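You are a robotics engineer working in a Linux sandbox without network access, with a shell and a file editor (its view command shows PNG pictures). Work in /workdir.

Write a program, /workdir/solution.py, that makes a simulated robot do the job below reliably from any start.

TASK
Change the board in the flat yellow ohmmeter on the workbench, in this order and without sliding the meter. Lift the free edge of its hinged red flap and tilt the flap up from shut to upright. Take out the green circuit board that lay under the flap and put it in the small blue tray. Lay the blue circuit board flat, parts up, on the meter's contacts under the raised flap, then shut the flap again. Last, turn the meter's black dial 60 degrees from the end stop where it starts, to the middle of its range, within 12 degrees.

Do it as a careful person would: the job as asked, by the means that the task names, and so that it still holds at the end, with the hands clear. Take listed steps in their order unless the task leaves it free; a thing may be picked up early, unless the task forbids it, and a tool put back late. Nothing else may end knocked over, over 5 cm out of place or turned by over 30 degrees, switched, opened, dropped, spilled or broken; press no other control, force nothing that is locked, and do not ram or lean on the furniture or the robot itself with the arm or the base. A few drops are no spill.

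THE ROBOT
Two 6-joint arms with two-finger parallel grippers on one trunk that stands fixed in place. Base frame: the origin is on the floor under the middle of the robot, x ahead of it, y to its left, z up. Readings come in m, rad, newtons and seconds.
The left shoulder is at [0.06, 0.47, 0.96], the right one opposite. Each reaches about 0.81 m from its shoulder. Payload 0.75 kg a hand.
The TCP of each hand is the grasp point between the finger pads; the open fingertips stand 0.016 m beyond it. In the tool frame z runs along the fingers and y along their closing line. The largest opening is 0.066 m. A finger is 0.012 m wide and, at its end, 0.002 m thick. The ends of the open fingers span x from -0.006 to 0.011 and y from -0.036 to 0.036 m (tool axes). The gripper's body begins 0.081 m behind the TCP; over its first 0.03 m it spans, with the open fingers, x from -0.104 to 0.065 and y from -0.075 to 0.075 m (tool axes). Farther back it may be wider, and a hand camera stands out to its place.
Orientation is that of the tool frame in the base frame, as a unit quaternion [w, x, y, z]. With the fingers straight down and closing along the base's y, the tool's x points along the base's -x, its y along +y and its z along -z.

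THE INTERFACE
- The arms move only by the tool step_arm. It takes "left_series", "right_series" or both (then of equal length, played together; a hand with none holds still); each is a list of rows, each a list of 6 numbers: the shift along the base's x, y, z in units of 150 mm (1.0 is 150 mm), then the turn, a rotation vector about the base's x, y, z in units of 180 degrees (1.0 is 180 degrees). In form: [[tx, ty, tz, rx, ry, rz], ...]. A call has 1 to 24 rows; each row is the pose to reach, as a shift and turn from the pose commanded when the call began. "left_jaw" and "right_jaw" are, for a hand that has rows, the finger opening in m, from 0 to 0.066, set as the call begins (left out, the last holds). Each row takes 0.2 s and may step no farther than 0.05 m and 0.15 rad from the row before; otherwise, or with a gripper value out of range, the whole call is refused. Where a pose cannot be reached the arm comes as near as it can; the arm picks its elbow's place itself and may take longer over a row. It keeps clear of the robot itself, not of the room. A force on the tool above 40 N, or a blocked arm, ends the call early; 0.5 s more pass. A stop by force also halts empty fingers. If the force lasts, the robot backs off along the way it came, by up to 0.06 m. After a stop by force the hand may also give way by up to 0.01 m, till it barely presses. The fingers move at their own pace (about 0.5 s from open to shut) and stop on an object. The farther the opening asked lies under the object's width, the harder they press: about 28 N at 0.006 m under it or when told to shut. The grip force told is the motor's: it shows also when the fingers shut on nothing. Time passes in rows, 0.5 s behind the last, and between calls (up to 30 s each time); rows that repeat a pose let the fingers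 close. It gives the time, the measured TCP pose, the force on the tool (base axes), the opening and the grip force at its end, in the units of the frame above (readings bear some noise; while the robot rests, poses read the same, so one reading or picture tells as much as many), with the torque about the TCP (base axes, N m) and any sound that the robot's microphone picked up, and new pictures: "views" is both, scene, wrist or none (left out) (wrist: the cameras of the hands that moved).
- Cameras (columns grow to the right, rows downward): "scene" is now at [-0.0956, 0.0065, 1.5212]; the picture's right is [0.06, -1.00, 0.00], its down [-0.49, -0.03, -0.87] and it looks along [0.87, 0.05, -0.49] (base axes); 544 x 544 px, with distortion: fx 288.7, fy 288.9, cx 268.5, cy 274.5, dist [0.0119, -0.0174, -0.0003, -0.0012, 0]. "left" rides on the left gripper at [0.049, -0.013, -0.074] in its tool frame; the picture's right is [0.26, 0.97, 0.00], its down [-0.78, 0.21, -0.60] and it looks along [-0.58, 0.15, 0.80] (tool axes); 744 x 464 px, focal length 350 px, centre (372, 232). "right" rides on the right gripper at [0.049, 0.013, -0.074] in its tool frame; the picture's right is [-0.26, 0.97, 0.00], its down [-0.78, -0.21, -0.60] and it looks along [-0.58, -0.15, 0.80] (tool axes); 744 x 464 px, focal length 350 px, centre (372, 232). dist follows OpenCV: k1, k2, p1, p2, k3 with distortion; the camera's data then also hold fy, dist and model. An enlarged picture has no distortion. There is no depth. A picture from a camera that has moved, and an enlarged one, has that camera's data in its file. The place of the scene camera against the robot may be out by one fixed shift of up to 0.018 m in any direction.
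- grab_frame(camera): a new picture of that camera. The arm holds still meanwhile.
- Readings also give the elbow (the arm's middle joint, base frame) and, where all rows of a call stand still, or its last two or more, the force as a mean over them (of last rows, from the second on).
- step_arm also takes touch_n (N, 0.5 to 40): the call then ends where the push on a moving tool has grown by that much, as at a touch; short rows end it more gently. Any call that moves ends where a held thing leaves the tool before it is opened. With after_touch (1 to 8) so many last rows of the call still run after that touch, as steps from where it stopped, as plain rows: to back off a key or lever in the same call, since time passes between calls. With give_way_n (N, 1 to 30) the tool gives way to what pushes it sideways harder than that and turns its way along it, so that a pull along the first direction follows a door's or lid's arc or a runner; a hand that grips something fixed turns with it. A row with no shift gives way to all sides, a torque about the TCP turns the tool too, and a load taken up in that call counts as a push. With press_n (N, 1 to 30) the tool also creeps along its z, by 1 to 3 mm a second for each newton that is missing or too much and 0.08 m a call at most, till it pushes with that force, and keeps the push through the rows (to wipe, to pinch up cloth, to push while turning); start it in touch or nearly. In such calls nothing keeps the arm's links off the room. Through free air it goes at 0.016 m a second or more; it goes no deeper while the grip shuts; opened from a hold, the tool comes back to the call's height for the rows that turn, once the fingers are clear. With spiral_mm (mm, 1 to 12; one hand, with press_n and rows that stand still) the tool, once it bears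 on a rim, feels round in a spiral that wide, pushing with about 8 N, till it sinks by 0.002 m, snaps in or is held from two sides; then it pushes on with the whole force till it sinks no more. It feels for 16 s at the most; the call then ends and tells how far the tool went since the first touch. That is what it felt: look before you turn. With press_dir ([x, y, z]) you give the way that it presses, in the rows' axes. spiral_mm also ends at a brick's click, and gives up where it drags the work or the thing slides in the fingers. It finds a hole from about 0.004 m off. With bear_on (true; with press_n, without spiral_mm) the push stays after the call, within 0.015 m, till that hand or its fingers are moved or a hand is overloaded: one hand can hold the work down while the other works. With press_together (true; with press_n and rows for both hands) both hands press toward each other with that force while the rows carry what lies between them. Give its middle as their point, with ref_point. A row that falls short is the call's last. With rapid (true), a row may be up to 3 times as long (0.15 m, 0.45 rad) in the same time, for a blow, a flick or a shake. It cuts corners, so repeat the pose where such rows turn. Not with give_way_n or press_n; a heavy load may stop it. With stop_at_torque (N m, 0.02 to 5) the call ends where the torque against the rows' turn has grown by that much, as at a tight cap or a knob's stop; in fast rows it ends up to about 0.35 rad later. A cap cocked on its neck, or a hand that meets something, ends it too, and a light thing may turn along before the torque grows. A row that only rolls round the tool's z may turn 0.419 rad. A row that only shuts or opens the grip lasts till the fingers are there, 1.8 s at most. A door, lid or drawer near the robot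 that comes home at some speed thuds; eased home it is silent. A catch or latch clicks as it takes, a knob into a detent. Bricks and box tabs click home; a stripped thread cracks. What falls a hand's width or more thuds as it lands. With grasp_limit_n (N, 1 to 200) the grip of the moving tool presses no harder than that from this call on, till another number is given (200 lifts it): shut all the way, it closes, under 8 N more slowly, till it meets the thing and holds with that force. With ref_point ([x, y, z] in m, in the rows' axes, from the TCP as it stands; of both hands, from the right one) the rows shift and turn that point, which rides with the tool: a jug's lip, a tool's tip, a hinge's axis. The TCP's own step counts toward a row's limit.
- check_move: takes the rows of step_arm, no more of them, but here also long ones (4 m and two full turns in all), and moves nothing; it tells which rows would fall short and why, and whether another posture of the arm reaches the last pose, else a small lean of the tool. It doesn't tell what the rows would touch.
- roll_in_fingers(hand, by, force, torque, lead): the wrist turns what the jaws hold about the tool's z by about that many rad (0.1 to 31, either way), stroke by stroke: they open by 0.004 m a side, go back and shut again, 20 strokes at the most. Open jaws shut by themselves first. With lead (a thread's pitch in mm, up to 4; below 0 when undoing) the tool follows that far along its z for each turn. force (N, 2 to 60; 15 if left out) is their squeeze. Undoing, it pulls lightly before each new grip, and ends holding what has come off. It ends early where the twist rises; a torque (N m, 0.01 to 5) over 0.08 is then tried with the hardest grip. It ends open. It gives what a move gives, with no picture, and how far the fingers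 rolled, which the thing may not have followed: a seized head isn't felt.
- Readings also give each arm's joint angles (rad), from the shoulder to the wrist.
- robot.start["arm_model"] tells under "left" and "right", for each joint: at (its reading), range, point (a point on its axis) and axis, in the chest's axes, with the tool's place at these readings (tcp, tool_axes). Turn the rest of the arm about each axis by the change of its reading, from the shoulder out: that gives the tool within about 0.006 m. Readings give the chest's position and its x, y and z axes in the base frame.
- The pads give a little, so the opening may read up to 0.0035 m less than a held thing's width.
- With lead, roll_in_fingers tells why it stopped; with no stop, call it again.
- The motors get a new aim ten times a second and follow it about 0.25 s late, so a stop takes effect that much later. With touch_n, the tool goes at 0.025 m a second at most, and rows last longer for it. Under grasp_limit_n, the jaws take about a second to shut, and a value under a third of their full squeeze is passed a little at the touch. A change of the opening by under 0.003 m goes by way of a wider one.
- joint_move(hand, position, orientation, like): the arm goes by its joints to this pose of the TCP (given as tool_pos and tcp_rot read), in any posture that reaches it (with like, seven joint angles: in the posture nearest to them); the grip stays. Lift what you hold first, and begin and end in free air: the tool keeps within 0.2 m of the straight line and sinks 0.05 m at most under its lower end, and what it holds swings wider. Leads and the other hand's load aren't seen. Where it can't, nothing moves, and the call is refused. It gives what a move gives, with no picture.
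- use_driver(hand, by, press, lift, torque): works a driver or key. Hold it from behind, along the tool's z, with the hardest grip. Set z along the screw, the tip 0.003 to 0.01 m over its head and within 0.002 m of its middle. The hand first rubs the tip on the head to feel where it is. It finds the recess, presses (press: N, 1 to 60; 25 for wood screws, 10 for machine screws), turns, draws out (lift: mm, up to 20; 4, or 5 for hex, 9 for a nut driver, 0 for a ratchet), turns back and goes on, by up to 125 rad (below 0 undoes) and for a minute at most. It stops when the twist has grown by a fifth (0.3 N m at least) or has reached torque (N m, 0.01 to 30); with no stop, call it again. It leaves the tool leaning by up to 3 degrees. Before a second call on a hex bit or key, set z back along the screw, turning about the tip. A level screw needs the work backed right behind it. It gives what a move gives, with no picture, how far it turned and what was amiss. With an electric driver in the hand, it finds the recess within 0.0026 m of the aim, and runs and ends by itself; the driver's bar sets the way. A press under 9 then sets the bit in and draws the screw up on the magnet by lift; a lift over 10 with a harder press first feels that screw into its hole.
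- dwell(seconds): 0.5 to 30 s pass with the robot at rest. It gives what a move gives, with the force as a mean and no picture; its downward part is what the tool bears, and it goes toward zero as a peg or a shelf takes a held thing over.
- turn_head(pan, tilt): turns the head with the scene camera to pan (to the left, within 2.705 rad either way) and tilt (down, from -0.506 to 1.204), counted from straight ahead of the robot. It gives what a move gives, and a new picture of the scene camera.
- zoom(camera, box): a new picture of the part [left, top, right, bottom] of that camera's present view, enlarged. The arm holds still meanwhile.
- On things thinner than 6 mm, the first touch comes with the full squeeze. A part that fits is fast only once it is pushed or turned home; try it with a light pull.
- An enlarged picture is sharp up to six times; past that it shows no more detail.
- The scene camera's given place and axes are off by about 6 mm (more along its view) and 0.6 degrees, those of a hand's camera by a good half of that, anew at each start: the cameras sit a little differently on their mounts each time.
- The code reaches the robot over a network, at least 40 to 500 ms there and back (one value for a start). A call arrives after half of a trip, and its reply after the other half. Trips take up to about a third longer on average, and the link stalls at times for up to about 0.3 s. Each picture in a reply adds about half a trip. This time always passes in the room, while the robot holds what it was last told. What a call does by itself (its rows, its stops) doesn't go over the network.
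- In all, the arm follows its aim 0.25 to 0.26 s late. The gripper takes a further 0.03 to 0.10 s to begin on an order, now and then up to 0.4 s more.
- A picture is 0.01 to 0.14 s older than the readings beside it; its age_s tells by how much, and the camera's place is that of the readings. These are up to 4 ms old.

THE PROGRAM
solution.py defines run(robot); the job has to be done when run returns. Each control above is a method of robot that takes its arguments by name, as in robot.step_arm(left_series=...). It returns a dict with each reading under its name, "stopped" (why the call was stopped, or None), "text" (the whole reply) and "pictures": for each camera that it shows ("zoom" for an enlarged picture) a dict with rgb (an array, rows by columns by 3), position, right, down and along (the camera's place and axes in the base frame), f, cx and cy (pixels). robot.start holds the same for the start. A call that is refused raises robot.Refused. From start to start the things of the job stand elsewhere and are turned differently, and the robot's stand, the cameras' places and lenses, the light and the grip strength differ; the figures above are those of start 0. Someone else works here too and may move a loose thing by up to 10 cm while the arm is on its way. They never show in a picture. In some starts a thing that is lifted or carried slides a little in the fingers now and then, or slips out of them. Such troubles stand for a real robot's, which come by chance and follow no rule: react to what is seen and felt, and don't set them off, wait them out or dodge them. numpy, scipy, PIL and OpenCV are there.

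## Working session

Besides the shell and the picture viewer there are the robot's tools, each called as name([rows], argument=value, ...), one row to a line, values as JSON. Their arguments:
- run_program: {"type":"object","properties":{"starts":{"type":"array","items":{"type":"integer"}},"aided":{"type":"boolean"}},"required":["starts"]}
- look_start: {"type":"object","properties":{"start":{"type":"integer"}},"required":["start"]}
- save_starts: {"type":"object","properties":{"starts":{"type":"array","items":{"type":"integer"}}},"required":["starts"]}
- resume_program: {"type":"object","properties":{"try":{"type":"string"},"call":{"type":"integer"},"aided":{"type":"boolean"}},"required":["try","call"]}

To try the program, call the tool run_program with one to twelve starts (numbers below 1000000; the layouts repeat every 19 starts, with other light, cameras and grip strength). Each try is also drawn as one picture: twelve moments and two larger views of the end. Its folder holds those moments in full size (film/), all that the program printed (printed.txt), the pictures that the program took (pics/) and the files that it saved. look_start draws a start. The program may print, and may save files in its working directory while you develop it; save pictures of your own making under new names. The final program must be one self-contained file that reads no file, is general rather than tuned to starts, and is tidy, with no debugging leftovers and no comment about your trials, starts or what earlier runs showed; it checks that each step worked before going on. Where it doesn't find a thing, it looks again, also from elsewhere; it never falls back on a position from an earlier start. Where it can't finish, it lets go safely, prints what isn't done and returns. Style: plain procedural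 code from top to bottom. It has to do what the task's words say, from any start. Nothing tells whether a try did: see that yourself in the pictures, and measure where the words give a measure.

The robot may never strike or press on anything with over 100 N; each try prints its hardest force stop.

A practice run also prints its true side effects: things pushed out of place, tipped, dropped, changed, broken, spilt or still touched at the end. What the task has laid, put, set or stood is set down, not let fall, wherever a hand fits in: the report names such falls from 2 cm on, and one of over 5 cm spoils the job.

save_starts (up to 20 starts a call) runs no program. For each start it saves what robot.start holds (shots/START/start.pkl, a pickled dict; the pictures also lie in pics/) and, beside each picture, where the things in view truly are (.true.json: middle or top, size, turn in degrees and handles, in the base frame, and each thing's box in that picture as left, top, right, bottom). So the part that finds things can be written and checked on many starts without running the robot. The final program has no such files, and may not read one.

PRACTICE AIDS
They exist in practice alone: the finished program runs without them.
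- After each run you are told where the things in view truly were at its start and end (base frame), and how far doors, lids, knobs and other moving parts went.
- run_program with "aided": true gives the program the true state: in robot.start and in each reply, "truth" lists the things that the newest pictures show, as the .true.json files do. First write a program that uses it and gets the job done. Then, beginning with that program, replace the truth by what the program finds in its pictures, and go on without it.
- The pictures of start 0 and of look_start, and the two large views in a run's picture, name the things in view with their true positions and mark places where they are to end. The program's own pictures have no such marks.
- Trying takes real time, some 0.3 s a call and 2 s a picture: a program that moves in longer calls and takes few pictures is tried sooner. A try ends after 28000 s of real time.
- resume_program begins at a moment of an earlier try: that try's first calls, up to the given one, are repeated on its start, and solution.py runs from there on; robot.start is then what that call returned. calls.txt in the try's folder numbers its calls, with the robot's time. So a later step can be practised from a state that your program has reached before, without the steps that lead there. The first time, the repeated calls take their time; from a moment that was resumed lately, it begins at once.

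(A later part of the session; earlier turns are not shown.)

View /tmp/m0.png

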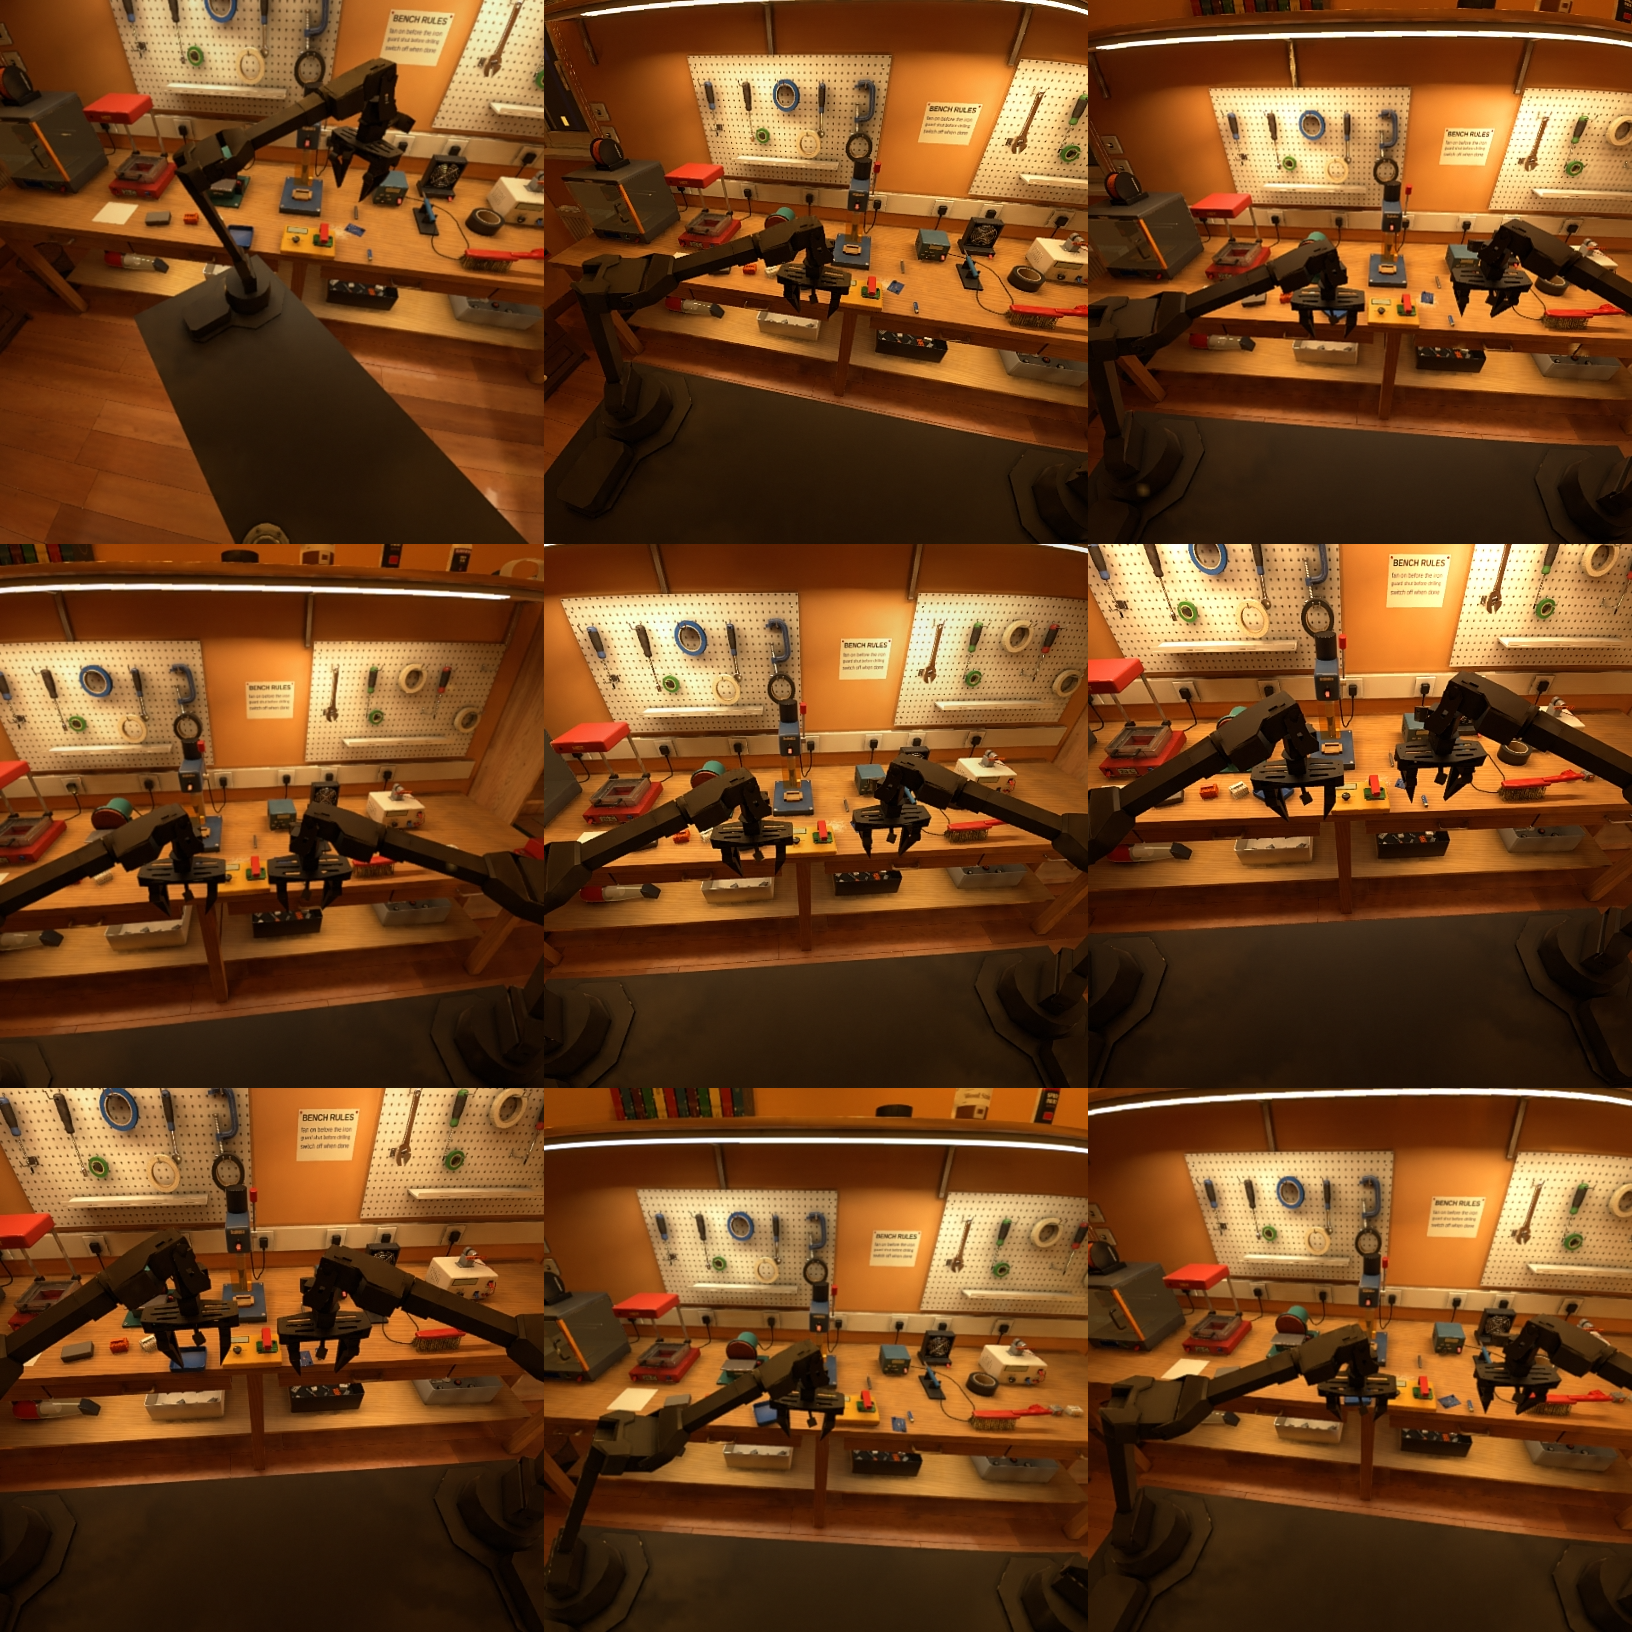

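look_start(start=1)

```text
clock: 0.0
left_tool_pos: [0.294, 0.3832, 1.1613]
left_tcp_rot: [-0.003, 0.001, 1.0, 0.001]
left_contact_force: [-0.4, -0.3, 0.8]
left_moment: [-0.02, 0.04, 0.02]
left_opening: 0.0658
left_grasp_force: 0.0
left_joint angles: [0.356, -0.304, 0.0, 1.545, 0.0, 1.908, 0.353]
left_elbow: [0.0266, 0.4829, 1.2652]
right_tool_pos: [0.3957, -0.4695, 1.0369]
right_tcp_rot: [-0.004, 0.002, 1.0, 0.001]
right_contact_force: [-0.6, -0.9, -0.3]
right_moment: [0.03, -0.05, 0.01]
right_opening: 0.0661
right_grasp_force: 0.1
right_joint angles: [0.002, -0.068, 0.0, 1.728, 0.002, 1.491, 0.003]
right_elbow: [0.0983, -0.4696, 1.2627]
chest position: [0.0, 0.0001, 0.96]
chest axes: [[1.0, 0.0, 0.0], [0.0, 1.0, 0.0], [0.0, 0.0, 1.0]]
head pan, tilt: [0.949, 0.873]
pictures: runs/002_start1/pics/000_scene.png, runs/002_start1/pics/000_right.png, runs/002_start1/pics/000_left.png
```

```bash
mkdir -p /workdir/dev; cd /workdir; cat > dev/base0.py <<'EOF'
import numpy as np, pickle, cv2
from scipy.spatial.transform import Rotation as Rot
def q2R(q): return Rot.from_quat([q[1],q[2],q[3],q[0]]).as_matrix()
def rv(v): return Rot.from_rotvec(v).as_matrix()
def Rz(a): return rv([0,0,np.radians(a)])
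def Ry(a): return rv([0,np.radians(a),0])
def Rx(a): return rv([np.radians(a),0,0])
DOWN=np.diag([-1.,1,-1])
S={}
LOG=[]
def init(robot):
    S['robot']=robot; S['last']=robot.start
    for h in('left','right'):
        S[h]=(np.array(robot.start[h+'_tool_pos']),q2R(robot.start[h+'_tcp_rot']))
def move(h,p,R,jaw=None,views='none',step=0.04,hold=1,**kw):
    p=np.array(p,float)
    while True:
        p0,R0=S[h]
        d=p-p0; w=Rot.from_matrix(R@R0.T).as_rotvec()
        n=max(1,int(np.ceil(max(np.linalg.norm(d)/step,np.linalg.norm(w)/0.14))))
        m=min(n,24-hold)
        rows=[list(d*(i+1)/n/0.15)+list(w*(i+1)/n/np.pi) for i in range(m)]
        rows+= [rows[-1]]*hold
        a={h+'_series':rows}
        if jaw is not None: a[h+'_jaw']=jaw
        if views!='none' and m==n: a['views']=views
        r=S['robot'].step_arm(**a,**kw)
        S[h]=(p0+d*m/n, rv(w*m/n)@R0); S['last']=r
        LOG.append((h,S[h],r))
        if r['stopped']: print('STOPPED',r['stopped']); print(r['text']); return r
        if m==n: break
    e=np.array(r[h+'_tool_pos'])-p; er=np.degrees(Rot.from_matrix(q2R(r[h+'_tcp_rot'])@R.T).as_rotvec())
    print(h,'cmd',p.round(4),'err mm',(e*1000).round(1),'deg',er.round(1),'F',r[h+'_contact_force'],'open',r[h+'_opening'],'q',r[h+'_joint angles'])
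    return r
def save(): pickle.dump(LOG,open('log.pkl','wb'))
EOF
cat dev/base0.py > solution.py; cat >> solution.py <<'EOF'
def run(robot):
    init(robot)
    move('left',[0.25,0.45,1.1],DOWN)
    r=move('right',[0.25,-0.45,1.1],DOWN)
    print(r['text']); print(r.keys())
    r=robot.turn_head(pan=-0.05,tilt=0.78); print(r['text'])
    r=robot.zoom(camera='scene',box=[182,182,362,362]); print(r['text']); print({k:v for k,v in r['pictures']['zoom'].items() if k!='rgb'}, r['pictures']['zoom']['rgb'].shape)
    r=robot.zoom(camera='scene',box=[227,227,317,317])
    r=move('right',[0.50,-0.09,0.98],DOWN,views='wrist')
    print(r['truth'])
    r=move('right',[0.53,-0.09,0.93],DOWN,views='wrist')
    r=move('right',[0.58,-0.09,0.95],Ry(30)@DOWN,views='wrist')
    r=move('right',[0.52,-0.09,0.88],Ry(-30)@DOWN,views='wrist')
    r=move('right',[0.52,-0.15,0.95],DOWN,views='wrist')
    r=move('right',[0.60,-0.17,0.93],Rz(90)@DOWN,views='wrist')
    r=move('right',[0.60,-0.15,0.88],Rz(90)@Ry(-35)@DOWN,views='wrist')
    r=move('right',[0.60,-0.2,0.95],DOWN,views='wrist')
    r=move('right',[0.65,-0.22,0.87],DOWN,views='wrist')
    r=move('right',[0.55,-0.1,0.98],DOWN,views='wrist')
    r=move('right',[0.56,0.0,0.90],DOWN,views='both')
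    save()
EOF
```

```text
(no output)
```

run_program(starts=[0], aided=true)

```text
start 0: the program ran to its end; ended at 33 s after 16 calls; force stops 0; side effects: none; picture: runs/003_start0/film.png
truly, at the start (base frame, m): ohmmeter clamp middle [0.6, -0.088, 0.871], turned to -0.0 degrees (shut 0.0, open 100.0); circuit board middle [0.608, -0.088, 0.84], turned 90.0 degrees; parts tray middle [0.661, 0.14, 0.812], turned -165.0 degrees; circuit board middle [0.69, -0.218, 0.806], turned 134.0 degrees; ohmmeter range dial middle [0.586, 0.007, 0.846], turned to -0.0 degrees (shut 0.0, open 120.0); battery middle [0.59, -0.258, 0.807], turned 180.0 degrees; ohmmeter middle [0.608, -0.038, 0.833], turned -90.0 degrees
truly, at the end (base frame, m): ohmmeter clamp middle [0.6, -0.088, 0.871], turned to -0.0 degrees (shut 0.0, open 100.0); circuit board middle [0.608, -0.088, 0.84], turned 90.0 degrees; parts tray middle [0.661, 0.14, 0.812], turned -165.0 degrees; circuit board middle [0.69, -0.218, 0.806], turned 134.0 degrees; ohmmeter contacts top [0.608, -0.088, 0.834], turned -90.0 degrees; ohmmeter range dial middle [0.586, 0.007, 0.846], turned to -0.0 degrees (shut 0.0, open 120.0); ohmmeter middle [0.608, -0.038, 0.833], turned -90.0 degrees; battery middle [0.59, -0.258, 0.807], turned 180.0 degrees; solder wire dispenser middle [0.848, -0.1, 0.806], turned -90.0 degrees; pillar drill chuck guard middle [0.827, 0.126, 0.966], turned to 0.0 degrees (shut 0.0, open 120.0); pillar drill switch middle [0.825, 0.13, 1.07], turned to -0.0 degrees (shut 0.0, open 50.0); pillar drill chuck middle [0.87, 0.13, 0.957], turned to 0.0 degrees (shut 0.0, open 360.0); workshop bench third drawer middle [0.745, -0.29, 0.698], slid to 0.0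 (shut 0.0, open 0.33); pillar drill quill middle [0.87, 0.13, 1.038], slid to -0.0 (shut 0.0, open 0.06); soldering station temperature dial middle [0.891, -0.208, 0.834], turned to 0.0 degrees (shut 0.0, open 180.0)
truly, parts that move: ohmmeter clamp turns from 0 (shut) to 100 (open) degrees: -0 at the start, -0 to -0 on the way, -0 at the end; ohmmeter range dial turns from 0 (shut) to 120 (open) degrees: -0 at the start, -0 to -0 on the way, -0 at the end; pillar drill chuck guard turns from 0 (shut) to 120 (open) degrees: 0 at the start, 0 to 0 on the way, 0 at the end; pillar drill switch turns from 0 (shut) to 50 (open) degrees: -0 at the start, -0 to -0 on the way, -0 at the end; workshop bench third drawer slides from 0 (shut) to 330 (open) mm: 0 at the start, 0 to 0 on the way, 0 at the end; soldering station temperature dial turns from 0 (shut) to 180 (open) degrees: 0 at the start, 0 to 0 on the way, 0 at the end; pillar drill chuck turns from 0 (shut) to 360 (open) degrees: 0 at the start, 0 to 0 on the way, 0 at the end; soldering station switch turns from 0 (shut) to 50 (open) degrees: -0 at the start, -0 to -0 on the way, -0 at the end
pivot': [0.828, 0.17, 1.0], 'now': 0.0, 'shut_open': [0.0, 120.0]}, {'name': 'pillar drill switch', 'centre': [0.825, 0.13, 1.07], 'handles': [[0.82, 0.13, 1.068]], 'moves': 'turns', 'axis': [0.0, 1.0, 0.0], 'pivot': [0.835, 0.13, 1.075], 'now': -0.0, 'shut_open': [0.0, 50.0]}, {'name': 'workshop bench third drawer', 'centre': [0.745, -0.29, 0.698], 'handles': [[0.54, -0.29, 0.715]], 'moves': 'slides', 'axis': [-1.0, 0.0, 0.0], 'now': 0.0, 'shut_open': [0.0, 0.33]}, {'name': 'soldering station temperature dial', 'centre': [0.891, -0.208, 0.834], 'handles': [[0.888, -0.208, 0.834]], 'moves': 'turns', 'axis': [1.0, 0.0, 0.0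], 'pivot': [0.905, -0.208, 0.834], 'now': 0.0, 'shut_open': [0.0, 180.0]}, {'name': 'pillar drill chuck', 'centre': [0.87, 0.13, 0.957], 'moves': 'turns', 'axis': [0.0, 0.0, -1.0], 'pivot': [0.87, 0.13, 0.95], 'now': 0.0, 'shut_open': [0.0, 360.0]}]
right cmd [ 0.53 -0.09  0.93] err mm [-25.  -15.8  18.7] deg [ 0.   0.3 -0.1] F [-4.3, -3.6, 2.5] open 0.0662 q [0.684, 1.045, 0.0, 0.22, 0.003, 1.88, 0.688]
right cmd [ 0.58 -0.09  0.95] err mm [-74.8 -15.7  -1.2] deg [ -0.  -29.8  -0.1] F [-4.6, -2.2, 2.9] open 0.0662 q [0.684, 1.047, 0.0, 0.218, 0.003, 1.88, 0.688]
right cmd [ 0.52 -0.09  0.88] err mm [-72.6 -14.9   3.4] deg [  0.6 -30.2   0.6] F [2.1, 1.3, 6.0] open 0.0662 q [1.037, 0.529, 0.0, 1.798, -1.501, 0.836, 2.157]
right cmd [ 0.52 -0.15  0.95] err mm [-75.5 -17.  -16.7] deg [ -0.9 -29.    0.9] F [0.5, -0.2, -9.0] open 0.0662 q [0.813, 0.298, 0.0, 1.688, -0.49, 0.864, 1.065]
right cmd [ 0.6  -0.17  0.93] err mm [-76.6 -16.7  -0.6] deg [30.   1.6 -0.2] F [-11.1, -3.5, 0.3] open 0.0662 q [0.374, 0.578, 0.0, 1.251, 0.538, 1.189, -1.37]
right cmd [ 0.6  -0.15  0.88] err mm [-75.1 -15.3   0.9] deg [30.2  1.1  0.9] F [-0.5, -0.2, 4.2] open 0.0662 q [0.257, 0.731, 0.0, 1.477, 1.333, 1.14, -2.091]
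right cmd [ 0.6  -0.2   0.95] err mm [-75.  -19.6  -1.4] deg [  0.7 -30.    0.3] F [-11.3, -9.5, -1.7] open 0.0662 q [0.597, 0.349, 0.0, 1.559, -0.38, 0.82, 0.794]
right cmd [ 0.65 -0.22  0.87] err mm [-78.6 -16.6  -2.1] deg [  0.6 -29.7   0.2] F [-13.6, -6.0, 2.4] open 0.0662 q [0.511, 0.555, 0.0, 1.51, -0.398, 0.649, 0.773]
right cmd [ 0.55 -0.1   0.98] err mm [-75.2 -16.9 -22.3] deg [ -1.2 -28.6   0.9] F [1.1, -1.1, -7.3] open 0.0662 q [0.841, 0.459, 0.0, 1.346, -0.44, 1.045, 0.99]
right cmd [0.56 0.   0.9 ] err mm [-73.4 -20.7  -2. ] deg [  0.1 -30.    0.5] F [-11.8, -17.3, -0.8] open 0.0662 q [0.941, 0.815, 0.0, 0.929, -0.464, 1.114, 1.079]
```

```bash
cd /workdir/runs/003_start0; ls . pics film; cut -c1-600 printed.txt | head -70; cat calls.txt | cut -c1-250
```

```text
.:
calls.txt
film
film.png
log.pkl
pics
printed.txt
solution.py

film:
00_0s.png
01_5s.png
02_5s.png
03_7s.png
04_12s.png
05_18s.png
06_18s.png
07_24s.png
08_29s.png
09_33s.png
10_33s.png
11_33s.png

pics:
000_left.json
000_left.png
000_right.json
000_right.png
000_scene.json
000_scene.png
004_scene.json
004_scene.png
005_zoom.json
005_zoom.png
006_zoom.json
006_zoom.png
007_right.json
007_right.png
008_right.json
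008_right.png
010_right.json
010_right.png
011_right.json
011_right.png
012_right.json
012_right.png
014_right.json
014_right.png
015_right.json
015_right.png
017_right.json
017_right.png
018_right.json
018_right.png
020_right.json
020_right.png
021_right.json
021_right.png
021_scene.json
021_scene.png
left cmd [0.25 0.45 1.1 ] err mm [ 3.8 -1.8  8.5] deg [-0.9  0.   0.2] F [9.9, -2.3, 6.4] open 0.0662 q [0.096, -0.527, 0.0, 1.899, 0.016, 1.768, 0.101]
right cmd [ 0.25 -0.45  1.1 ] err mm [1.3 1.  1.7] deg [ 0.5  0.1 -0.2] F [10.6, 2.7, 4.7] open 0.0662 q [0.099, -0.538, 0.0, 1.929, 0.01, 1.751, 0.103]
clock: 5.2
left_tool_pos: [0.2534, 0.4484, 1.1082]
left_tcp_rot: [-0.001, -0.002, 1.0, -0.008]
left_contact_force: [8.9, -3.0, 5.5]
left_moment: [0.07, -0.33, 0.06]
left_opening: 0.0662
left_grasp_force: 0.1
left_joint angles: [0.094, -0.527, 0.0, 1.901, 0.017, 1.77, 0.099]
left_elbow: [-0.0399, 0.477, 1.2502]
right_tool_pos: [0.2513, -0.449, 1.1017]
right_tcp_rot: [-0.001, 0.002, 1.0, 0.004]
right_contact_force: [10.6, 2.7, 4.7]
right_moment: [-0.07, -0.34, -0.04]
right_opening: 0.0662
right_grasp_force: 0.0
right_joint angles: [0.099, -0.538, 0.0, 1.929, 0.01, 1.751, 0.103]
right_elbow: [-0.0412, -0.4797, 1.249]
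right joints allow a turn about the tool's z of: [2.967, -3.142]
chest position: [0.0, 0.0001, 0.96]
chest axes: [[1.0, 0.0, 0.0], [0.0, 1.0, 0.0], [0.0, 0.0, 1.0]]
head pan, tilt: [0.058, 0.51]
dict_keys(['stopped', 'text', 'clock', 'left_tool_pos', 'left_tcp_rot', 'left_contact_force', 'left_moment', 'left_opening', 'left_grasp_force', 'left_joint angles', 'left_elbow', 'right_tool_pos', 'right_tcp_rot', 'right_contact_force', 'right_moment', 'right_opening', 'right_grasp_force', 'right_joint angles', 'right_elbow', "right joints allow a turn about the tool's z of", 'chest position', 'chest axes', 'head pan, tilt', 'truth', 'pictures'])
clock: 6.6
left_tool_pos: [0.2531, 0.4485, 1.108]
left_tcp_rot: [-0.002, -0.002, 1.0, -0.008]
left_contact_force: [7.8, -2.5, 3.9]
left_moment: [0.04, -0.29, 0.09]
left_opening: 0.0662
left_grasp_force: 0.1
left_joint angles: [0.094, -0.527, 0.0, 1.902, 0.017, 1.77, 0.099]
left_elbow: [-0.0399, 0.477, 1.2502]
right_tool_pos: [0.2511, -0.4495, 1.1015]
right_tcp_rot: [-0.002, 0.002, 1.0, 0.004]
right_contact_force: [9.0, 2.2, 5.8]
right_moment: [-0.07, -0.21, -0.07]
right_opening: 0.0662
right_grasp_force: 0.0
right_joint angles: [0.096, -0.538, 0.0, 1.93, 0.01, 1.751, 0.101]
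right_elbow: [-0.0412, -0.4797, 1.249]
chest position: [0.0, 0.0001, 0.96]
chest axes: [[1.0, 0.0, 0.0], [0.0, 1.0, 0.0], [0.0, 0.0, 1.0]]
head pan, tilt: [-0.049, 0.778]
3.02 times; it has an f, cx and cy of its own
{'position': array([-0.1085, -0.0048,  1.4928]), 'right': array([-0.0489, -0.9988,  0.    ]), 'down': array([-0.7017,  0.0344, -0.7116]), 'along': array([ 0.7107, -0.0348, -0.7026]), 'f': 873.2, 'cx': 261.0, 'cy': 279.4, 'age_s': 0.096} (544, 544, 3)
right cmd [ 0.5  -0.09  0.98] err mm [-11.  -14.7   3.1] deg [0.2 0.  0. ] F [-8.7, -8.5, -0.9] open 0.0662 q [0.705, 0.962, 0.0, 0.269, 0.003, 1.909, 0.705]
[{'name': 'ohmmeter clamp', 'centre': [0.6, -0.088, 0.871], 'handles': [[0.558, -0.088, 0.88]], 'moves': 'turns', 'axis': [0.0, 1.0, 0.0], 'pivot': [0.656, -0.088, 0.87], 'now': -0.0, 'shut_open': [0.0, 100.0]}, {'name': 'circuit board', 'centre': [0.608, -0.088, 0.84], 'size': [0.07, 0.05, 0.013], 'yaw': 90.0, 'tilt': 0, 'foot_top_z': [0.834, 0.847]}, {'name': 'parts tray', 'centre': [0.661, 0.14, 0.812], 'size': [0.11, 0.1, 0.025], 'yaw': -165.0, 'tilt': 0, 'foot_top_z': [0.8, 0.825]}, {'name': 'circuit board', 'centre': [0.69, -0.218, 0.806], 'size': [0.07, 0.05, 0.013], 'yaw': 134.0, 'tilt
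right cmd [ 0.53 -0.09  0.93] err mm [-25.  -15.8  18.7] deg [ 0.   0.3 -0.1] F [-4.3, -3.6, 2.5] open 0.0662 q [0.684, 1.045, 0.0, 0.22, 0.003, 1.88, 0.688]
right cmd [ 0.58 -0.09  0.95] err mm [-74.8 -15.7  -1.2] deg [ -0.  -29.8  -0.1] F [-4.6, -2.2, 2.9] open 0.0662 q [0.684, 1.047, 0.0, 0.218, 0.003, 1.88, 0.688]
right cmd [ 0.52 -0.09  0.88] err mm [-72.6 -14.9   3.4] deg [  0.6 -30.2   0.6] F [2.1, 1.3, 6.0] open 0.0662 q [1.037, 0.529, 0.0, 1.798, -1.501, 0.836, 2.157]
right cmd [ 0.52 -0.15  0.95] err mm [-75.5 -17.  -16.7] deg [ -0.9 -29.    0.9] F [0.5, -0.2, -9.0] open 0.0662 q [0.813, 0.298, 0.0, 1.688, -0.49, 0.864, 1.065]
right cmd [ 0.6  -0.17  0.93] err mm [-76.6 -16.7  -0.6] deg [30.   1.6 -0.2] F [-11.1, -3.5, 0.3] open 0.0662 q [0.374, 0.578, 0.0, 1.251, 0.538, 1.189, -1.37]
right cmd [ 0.6  -0.15  0.88] err mm [-75.1 -15.3   0.9] deg [30.2  1.1  0.9] F [-0.5, -0.2, 4.2] open 0.0662 q [0.257, 0.731, 0.0, 1.477, 1.333, 1.14, -2.091]
right cmd [ 0.6  -0.2   0.95] err mm [-75.  -19.6  -1.4] deg [  0.7 -30.    0.3] F [-11.3, -9.5, -1.7] open 0.0662 q [0.597, 0.349, 0.0, 1.559, -0.38, 0.82, 0.794]
right cmd [ 0.65 -0.22  0.87] err mm [-78.6 -16.6  -2.1] deg [  0.6 -29.7   0.2] F [-13.6, -6.0, 2.4] open 0.0662 q [0.511, 0.555, 0.0, 1.51, -0.398, 0.649, 0.773]
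right cmd [ 0.55 -0.1   0.98] err mm [-75.2 -16.9 -22.3] deg [ -1.2 -28.6   0.9] F [1.1, -1.1, -7.3] open 0.0662 q [0.841, 0.459, 0.0, 1.346, -0.44, 1.045, 0.99]
right cmd [0.56 0.   0.9 ] err mm [-73.4 -20.7  -2. ] deg [  0.1 -30.    0.5] F [-11.8, -17.3, -0.8] open 0.0662 q [0.941, 0.815, 0.0, 0.929, -0.464, 1.114, 1.079]
1 2.9 s step_arm
2 5.2 s step_arm
3 6.6 s turn_head
4 7.0 s zoom
5 7.3 s zoom
6 10.8 s step_arm
7 12.2 s step_arm
8 13.3 s step_arm
9 16.1 s step_arm
10 18.0 s step_arm
11 21.4 s step_arm
12 23.5 s step_arm
13 27.1 s step_arm
14 28.8 s step_arm
15 30.9 s step_arm
16 32.7 s step_arm
```

View /workdir/runs/003_start0/film.png

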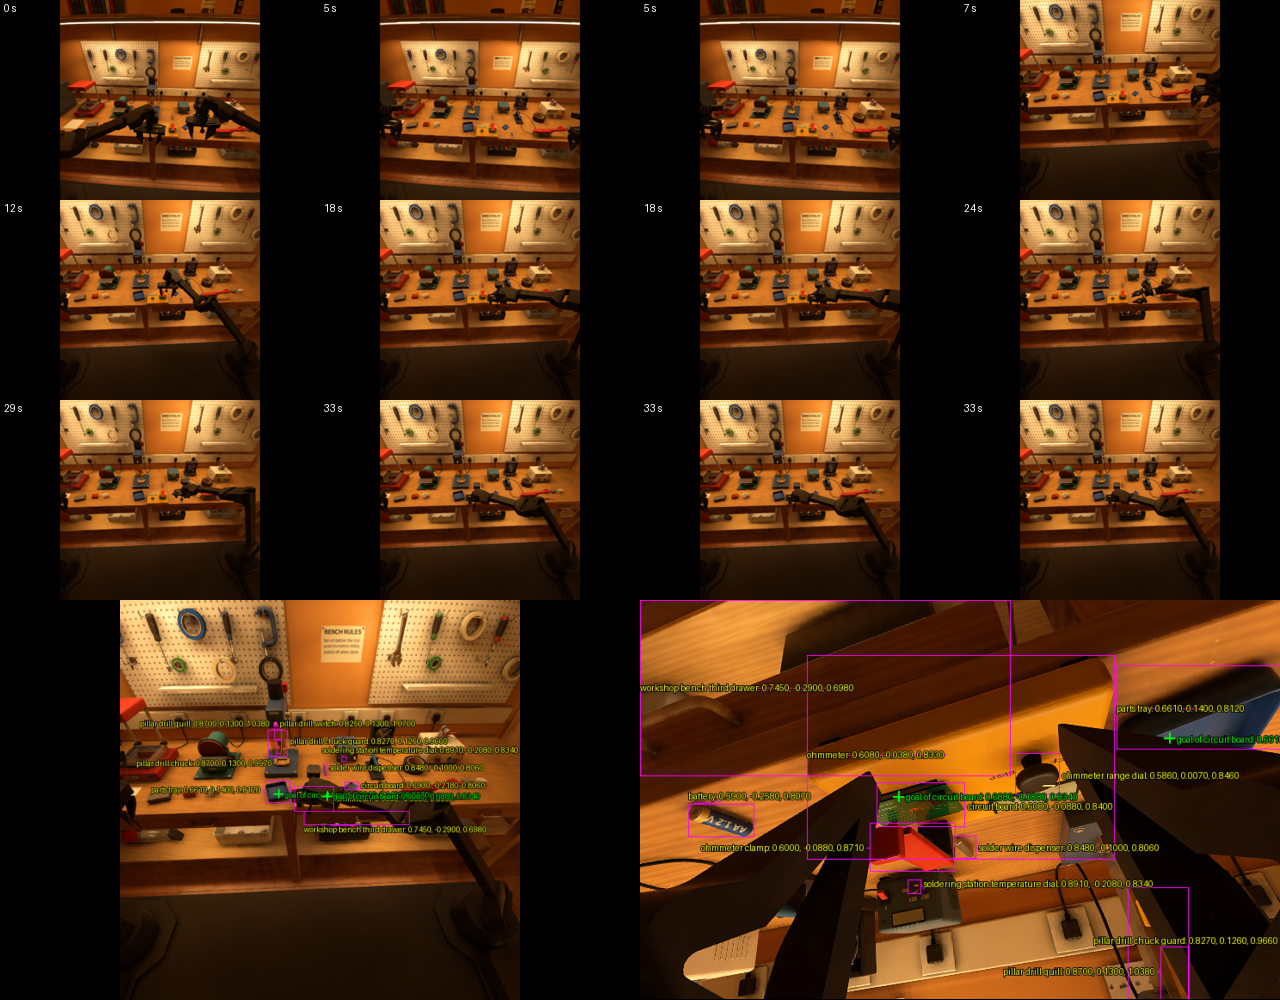

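```bash
cd /workdir/runs/003_start0; cat > /workdir/dev/mont.py <<'EOF'
import sys
from PIL import Image, ImageDraw
def mont(files,out,cols=2,scale=1.0):
    ims=[Image.open(f).convert('RGB') for f in files]
    ims=[i.resize((int(i.width*scale),int(i.height*scale)),Image.LANCZOS) for i in ims]
    w=max(i.width for i in ims);h=max(i.height for i in ims)
    m=Image.new('RGB',(w*cols,h*((len(ims)+cols-1)//cols)))
    d=ImageDraw.Draw(m)
    for k,i in enumerate(ims):
        m.paste(i,(w*(k%cols),h*(k//cols))); d.text((w*(k%cols)+3,h*(k//cols)+3),'/'.join(files[k].split('/')[-3:]).replace('pics/',''),fill=(0,255,255))
    m.save(out)
if __name__=='__main__':
    mont(sys.argv[4:],sys.argv[1],int(sys.argv[2]),float(sys.argv[3]))
EOF
python3 /workdir/dev/mont.py /tmp/a.png 2 1 pics/005_zoom.png pics/006_zoom.png;  python3 /workdir/dev/mont.py /tmp/b.png 2 1 pics/007_right.png pics/008_right.png pics/011_right.png pics/014_right.png pics/015_right.png pics/018_right.png
```

```text
(no output)
```

View /tmp/a.png

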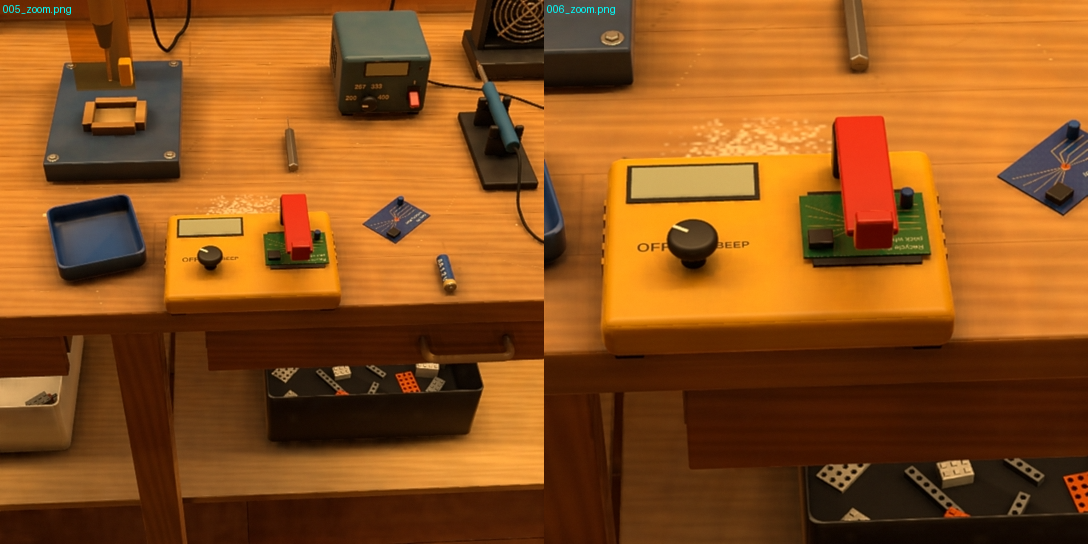

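View /tmp/b.png

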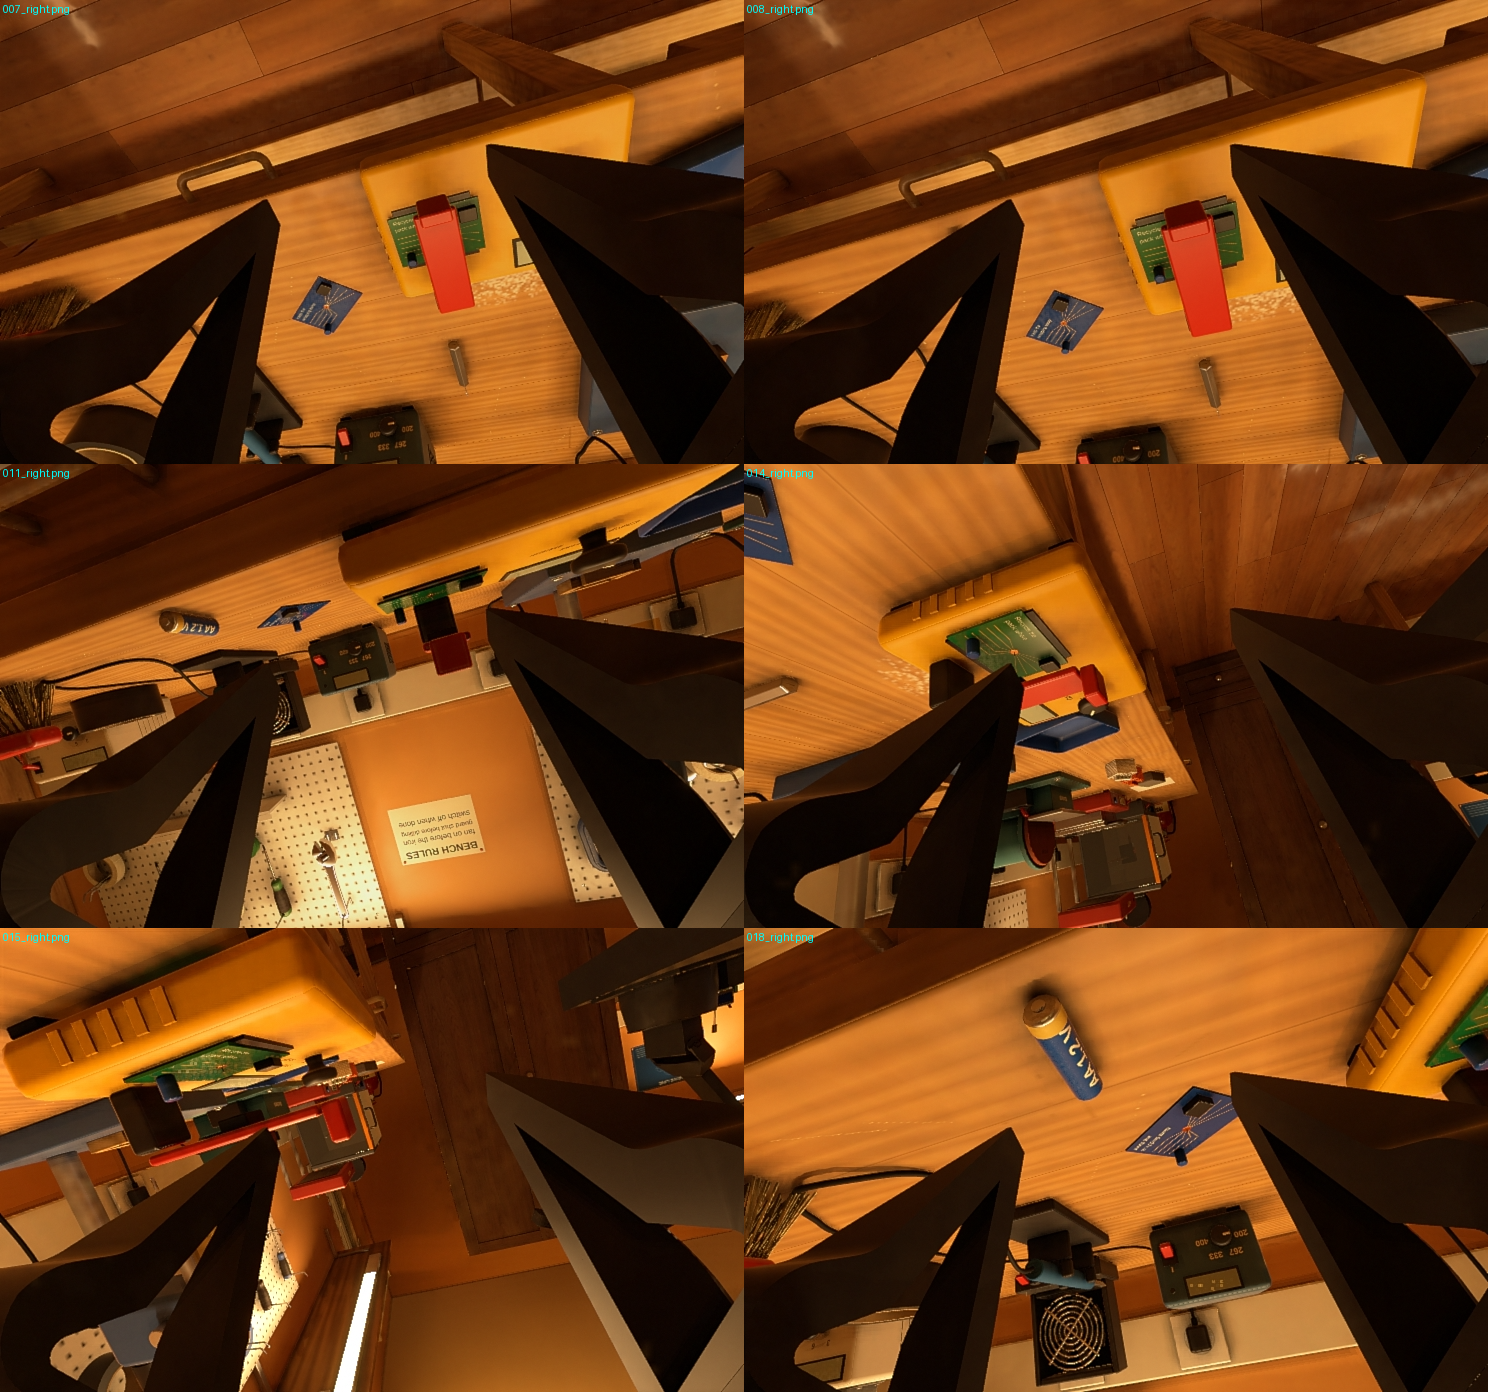

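```bash
cd /workdir; cat > dev/kin.py <<'EOF'
import numpy as np, pickle
from scipy.spatial.transform import Rotation as Rot
def q2R(q): return Rot.from_quat([q[1],q[2],q[3],q[0]]).as_matrix()
def rv(v): return Rot.from_rotvec(v).as_matrix()
def fk(m,q,chest=np.array([0,0,0.96])):
    R=np.eye(3); t=np.zeros(3); ax=[];pt=[]
    for i in range(7):
        a=np.array(m['axis'][i]); p=np.array(m['point'][i])
        if np.linalg.norm(a)<0.5: continue
        a=a/np.linalg.norm(a)
        ax.append(R@a); pt.append(R@p+t+chest)
        Q=rv(a*(q[i]-m['at'][i]))
        t=t+R@(p-Q@p); R=R@Q
    return R@np.array(m['tcp'])+t+chest, R@np.array(m['tool_axes']).T, np.array(ax), np.array(pt)
if __name__=='__main__':
    s=pickle.load(open('shots/0/start.pkl','rb'))
    L=pickle.load(open('runs/003_start0/log.pkl','rb'))
    np.set_printoptions(precision=4,suppress=True)
    for h,c,r in L:
        p,R,_,_=fk(s['arm_model'][h],r[h+'_joint angles'])
        print(h,(p-r[h+'_tool_pos'])*1000,np.degrees(Rot.from_matrix(R@q2R(r[h+'_tcp_rot']).T).as_rotvec()))
    for i in (0,1,2,7):
      s=pickle.load(open(f'shots/{i}/start.pkl','rb'))
      for h in('left','right'):
        p,R,ax,pt=fk(s['arm_model'][h],np.zeros(7)); print(h,p,R.round(3).tolist(),'\n',ax.round(3).tolist(),'\n',pt.round(4).tolist())
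EOF
python3 dev/kin.py; python3 -c "
import pickle
L=pickle.load(open('/workdir/runs/003_start0/log.pkl','rb'))
for h,c,r in L[2:5]: print(r['text'][-900:]);print()
"
```

```text
left [0.0664 0.0109 0.3048] [ 0.0164 -0.0584 -0.0774]
right [0.1186 0.0326 0.3117] [ 0.1003 -0.0814  0.0559]
right [-0.2683  0.2389 -0.1758] [-0.0458 -0.0104  0.0114]
right [ 0.1807 -0.5055  0.9038] [ 0.0032 -0.135  -0.1083]
right [ 0.1339 -0.4807  0.2249] [ 0.0034 -0.0204 -0.1083]
right [ 0.1093 -0.006   0.3453] [-0.0029 -0.0381 -0.1123]
right [ 0.275  -0.398   0.0561] [ 0.0874  0.0798 -0.0946]
right [ 0.0225  0.7196 -0.1603] [0.0497 0.0121 0.1141]
right [0.2707 0.0139 0.2588] [-0.0088 -0.0904 -0.0021]
right [0.0428 0.2163 0.6644] [-0.066   0.0275 -0.0928]
right [ 0.1352 -0.22   -0.0209] [-0.0685 -0.1157 -0.0267]
right [-0.2771 -0.1096 -0.03  ] [-0.1232 -0.0593  0.0247]
right [-0.152  -0.4186 -0.3386] [-0.0852  0.0354  0.0071]
left [0.1195 0.47   1.7597] [[1.0, 0.001, -0.001], [-0.001, 1.0, -0.0], [0.001, 0.0, 1.0]] 
 [[0.0, 0.0, -1.0], [-0.0, 1.0, 0.0], [-0.0, 1.0, 0.0], [0.0, 0.0, -1.0], [-0.0, 1.0, 0.0], [0.0, 0.0, -1.0]] 
 [[0.06, 0.47, 0.912], [0.06, 0.47, 0.96], [0.1195, 0.47, 1.26], [0.1195, 0.47, 1.46], [0.1195, 0.47, 1.56], [0.1196, 0.47, 1.6647]]
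right [ 0.1194 -0.47    1.7598] [[1.0, -0.001, -0.001], [0.001, 1.0, -0.0], [0.001, 0.0, 1.0]] 
 [[0.0, 0.0, 1.0], [-0.0, 1.0, 0.0], [-0.0, 1.0, 0.0], [0.0, -0.0, 1.0], [-0.0, 1.0, 0.0], [-0.0, -0.0, 1.0]] 
 [[0.06, -0.47, 0.9119], [0.06, -0.47, 0.96], [0.1195, -0.47, 1.26], [0.1195, -0.47, 1.46], [0.1195, -0.47, 1.56], [0.1195, -0.47, 1.6648]]
left [0.1195 0.47   1.7597] [[1.0, 0.001, -0.001], [-0.001, 1.0, -0.0], [0.001, 0.0, 1.0]] 
 [[0.0, 0.0, -1.0], [0.0, 1.0, 0.0], [0.0, 1.0, 0.0], [0.0, -0.0, -1.0], [-0.0, 1.0, -0.0], [0.0, 0.0, -1.0]] 
 [[0.06, 0.47, 0.912], [0.06, 0.47, 0.96], [0.1195, 0.47, 1.26], [0.1196, 0.47, 1.46], [0.1196, 0.4701, 1.56], [0.1196, 0.47, 1.6647]]
right [ 0.1195 -0.47    1.7597] [[1.0, -0.001, -0.001], [0.001, 1.0, 0.0], [0.001, -0.0, 1.0]] 
 [[0.0, 0.0, 1.0], [-0.0, 1.0, 0.0], [-0.0, 1.0, -0.0], [-0.0, 0.0, 1.0], [0.0, 1.0, 0.0], [0.0, 0.0, 1.0]] 
 [[0.06, -0.47, 0.9119], [0.06, -0.47, 0.96], [0.1196, -0.47, 1.26], [0.1196, -0.47, 1.46], [0.1196, -0.47, 1.56], [0.1196, -0.47, 1.6647]]
left [0.1196 0.47   1.7598] [[1.0, 0.001, -0.001], [-0.001, 1.0, -0.0], [0.001, 0.0, 1.0]] 
 [[0.0, 0.0, -1.0], [-0.0, 1.0, 0.0], [-0.0, 1.0, -0.0], [0.0, 0.0, -1.0], [0.0, 1.0, 0.0], [-0.0, 0.0, -1.0]] 
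 [[0.06, 0.47, 0.912], [0.06, 0.47, 0.96], [0.1196, 0.47, 1.26], [0.1195, 0.47, 1.46], [0.1196, 0.47, 1.56], [0.1196, 0.47, 1.6647]]
right [ 0.1196 -0.4701  1.7599] [[1.0, -0.001, -0.001], [0.001, 1.0, 0.0], [0.001, -0.0, 1.0]] 
 [[0.0, 0.0, 1.0], [-0.0, 1.0, 0.0], [-0.0, 1.0, -0.0], [0.0, 0.0, 1.0], [-0.0, 1.0, 0.0], [0.0, 0.0, 1.0]] 
 [[0.06, -0.47, 0.9119], [0.06, -0.47, 0.96], [0.1196, -0.47, 1.26], [0.1197, -0.47, 1.4601], [0.1196, -0.47, 1.5601], [0.1197, -0.47, 1.6648]]
left [0.1194 0.4701 1.7598] [[1.0, 0.001, -0.001], [-0.001, 1.0, 0.0], [0.001, -0.0, 1.0]] 
 [[0.0, 0.0, -1.0], [-0.0, 1.0, 0.0], [-0.0, 1.0, -0.0], [-0.0, -0.0, -1.0], [-0.0, 1.0, -0.0], [-0.0, -0.0, -1.0]] 
 [[0.06, 0.47, 0.9119], [0.06, 0.47, 0.96], [0.1195, 0.47, 1.26], [0.1196, 0.47, 1.4601], [0.1195, 0.47, 1.56], [0.1195, 0.47, 1.6648]]
right [ 0.1195 -0.4701  1.7597] [[1.0, -0.001, -0.001], [0.001, 1.0, -0.0], [0.001, 0.0, 1.0]] 
 [[0.0, 0.0, 1.0], [-0.0, 1.0, 0.0], [-0.0, 1.0, 0.0], [0.0, -0.0, 1.0], [0.0, 1.0, 0.0], [-0.0, -0.0, 1.0]] 
 [[0.06, -0.47, 0.912], [0.06, -0.47, 0.96], [0.1195, -0.4701, 1.26], [0.1196, -0.47, 1.46], [0.1196, -0.47, 1.56], [0.1196, -0.47, 1.6647]]
6, 1.1077]
left_tcp_rot: [-0.002, -0.002, 1.0, -0.009]
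left_contact_force: [6.7, -2.0, 3.1]
left_moment: [0.03, -0.24, 0.06]
left_opening: 0.0662
left_grasp_force: 0.0
left_joint angles: [0.093, -0.529, 0.0, 1.904, 0.017, 1.77, 0.099]
left_elbow: [-0.0399, 0.477, 1.2502]
right_tool_pos: [0.489, -0.1047, 0.9831]
right_tcp_rot: [0.0, 0.0, 1.0, 0.002]
right_contact_force: [-8.7, -8.5, -0.9]
right_moment: [0.32, -0.18, 0.09]
right_opening: 0.0662
right_grasp_force: 0.1
right_joint angles: [0.705, 0.962, 0.0, 0.269, 0.003, 1.909, 0.705]
right_elbow: [0.2727, -0.2855, 1.0817]
right hand out of reach, approached as far as the arm can: row 12 (row 12: the arm is stretched; short by 0.019 m and 0.0 rad)
right joints allow a turn about the tool's z of: [2.269, -3.665]
chest position: [0.0, 0.0001, 0.96]
chest axes: [[1.0, 0.0, 0.0], [0.0, 1.0, 0.0], [0.0, 0.0, 1.0]]
head pan, tilt: [-0.049, 0.778]

487, 1.1076]
left_tcp_rot: [-0.002, -0.002, 1.0, -0.009]
left_contact_force: [6.8, -2.2, 2.9]
left_moment: [0.05, -0.19, 0.07]
left_opening: 0.0662
left_grasp_force: 0.1
left_joint angles: [0.093, -0.529, 0.0, 1.904, 0.017, 1.77, 0.099]
left_elbow: [-0.0399, 0.477, 1.2502]
right_tool_pos: [0.505, -0.1058, 0.9487]
right_tcp_rot: [-0.003, 0.001, 1.0, 0.0]
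right_contact_force: [-4.3, -3.6, 2.5]
right_moment: [-0.17, 0.27, -0.02]
right_opening: 0.0662
right_grasp_force: 0.1
right_joint angles: [0.684, 1.045, 0.0, 0.22, 0.003, 1.88, 0.688]
right_elbow: [0.2845, -0.286, 1.0598]
right hand out of reach, approached as far as the arm can: row 2 (row 2: the arm is stretched; short by 0.018 m and 0.0 rad)
right joints allow a turn about the tool's z of: [2.269, -3.665]
chest position: [0.0, 0.0001, 0.96]
chest axes: [[1.0, 0.0, 0.0], [0.0, 1.0, 0.0], [0.0, 0.0, 1.0]]
head pan, tilt: [-0.049, 0.778]

 1.1076]
left_tcp_rot: [-0.002, -0.002, 1.0, -0.009]
left_contact_force: [5.3, -1.6, 1.9]
left_moment: [0.06, -0.21, 0.05]
left_opening: 0.0662
left_grasp_force: 0.1
left_joint angles: [0.093, -0.529, 0.0, 1.904, 0.017, 1.77, 0.099]
left_elbow: [-0.0389, 0.4807, 1.2474]
right_tool_pos: [0.5052, -0.1057, 0.9488]
right_tcp_rot: [-0.002, 0.001, 1.0, 0.0]
right_contact_force: [-4.6, -2.2, 2.9]
right_moment: [-0.15, 0.27, 0.04]
right_opening: 0.0662
right_grasp_force: 0.0
right_joint angles: [0.684, 1.047, 0.0, 0.218, 0.003, 1.88, 0.688]
right_elbow: [0.2839, -0.2856, 1.055]
right hand out of reach, approached as far as the arm can: row 1 (row 1: the arm is stretched; short by 0.014 m and 0.122 rad)
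right joints allow a turn about the tool's z of: [2.269, -3.665]
chest position: [0.0, 0.0001, 0.96]
chest axes: [[1.0, 0.0, 0.0], [0.0, 1.0, 0.0], [0.0, 0.0, 1.0]]
head pan, tilt: [-0.049, 0.778]
```

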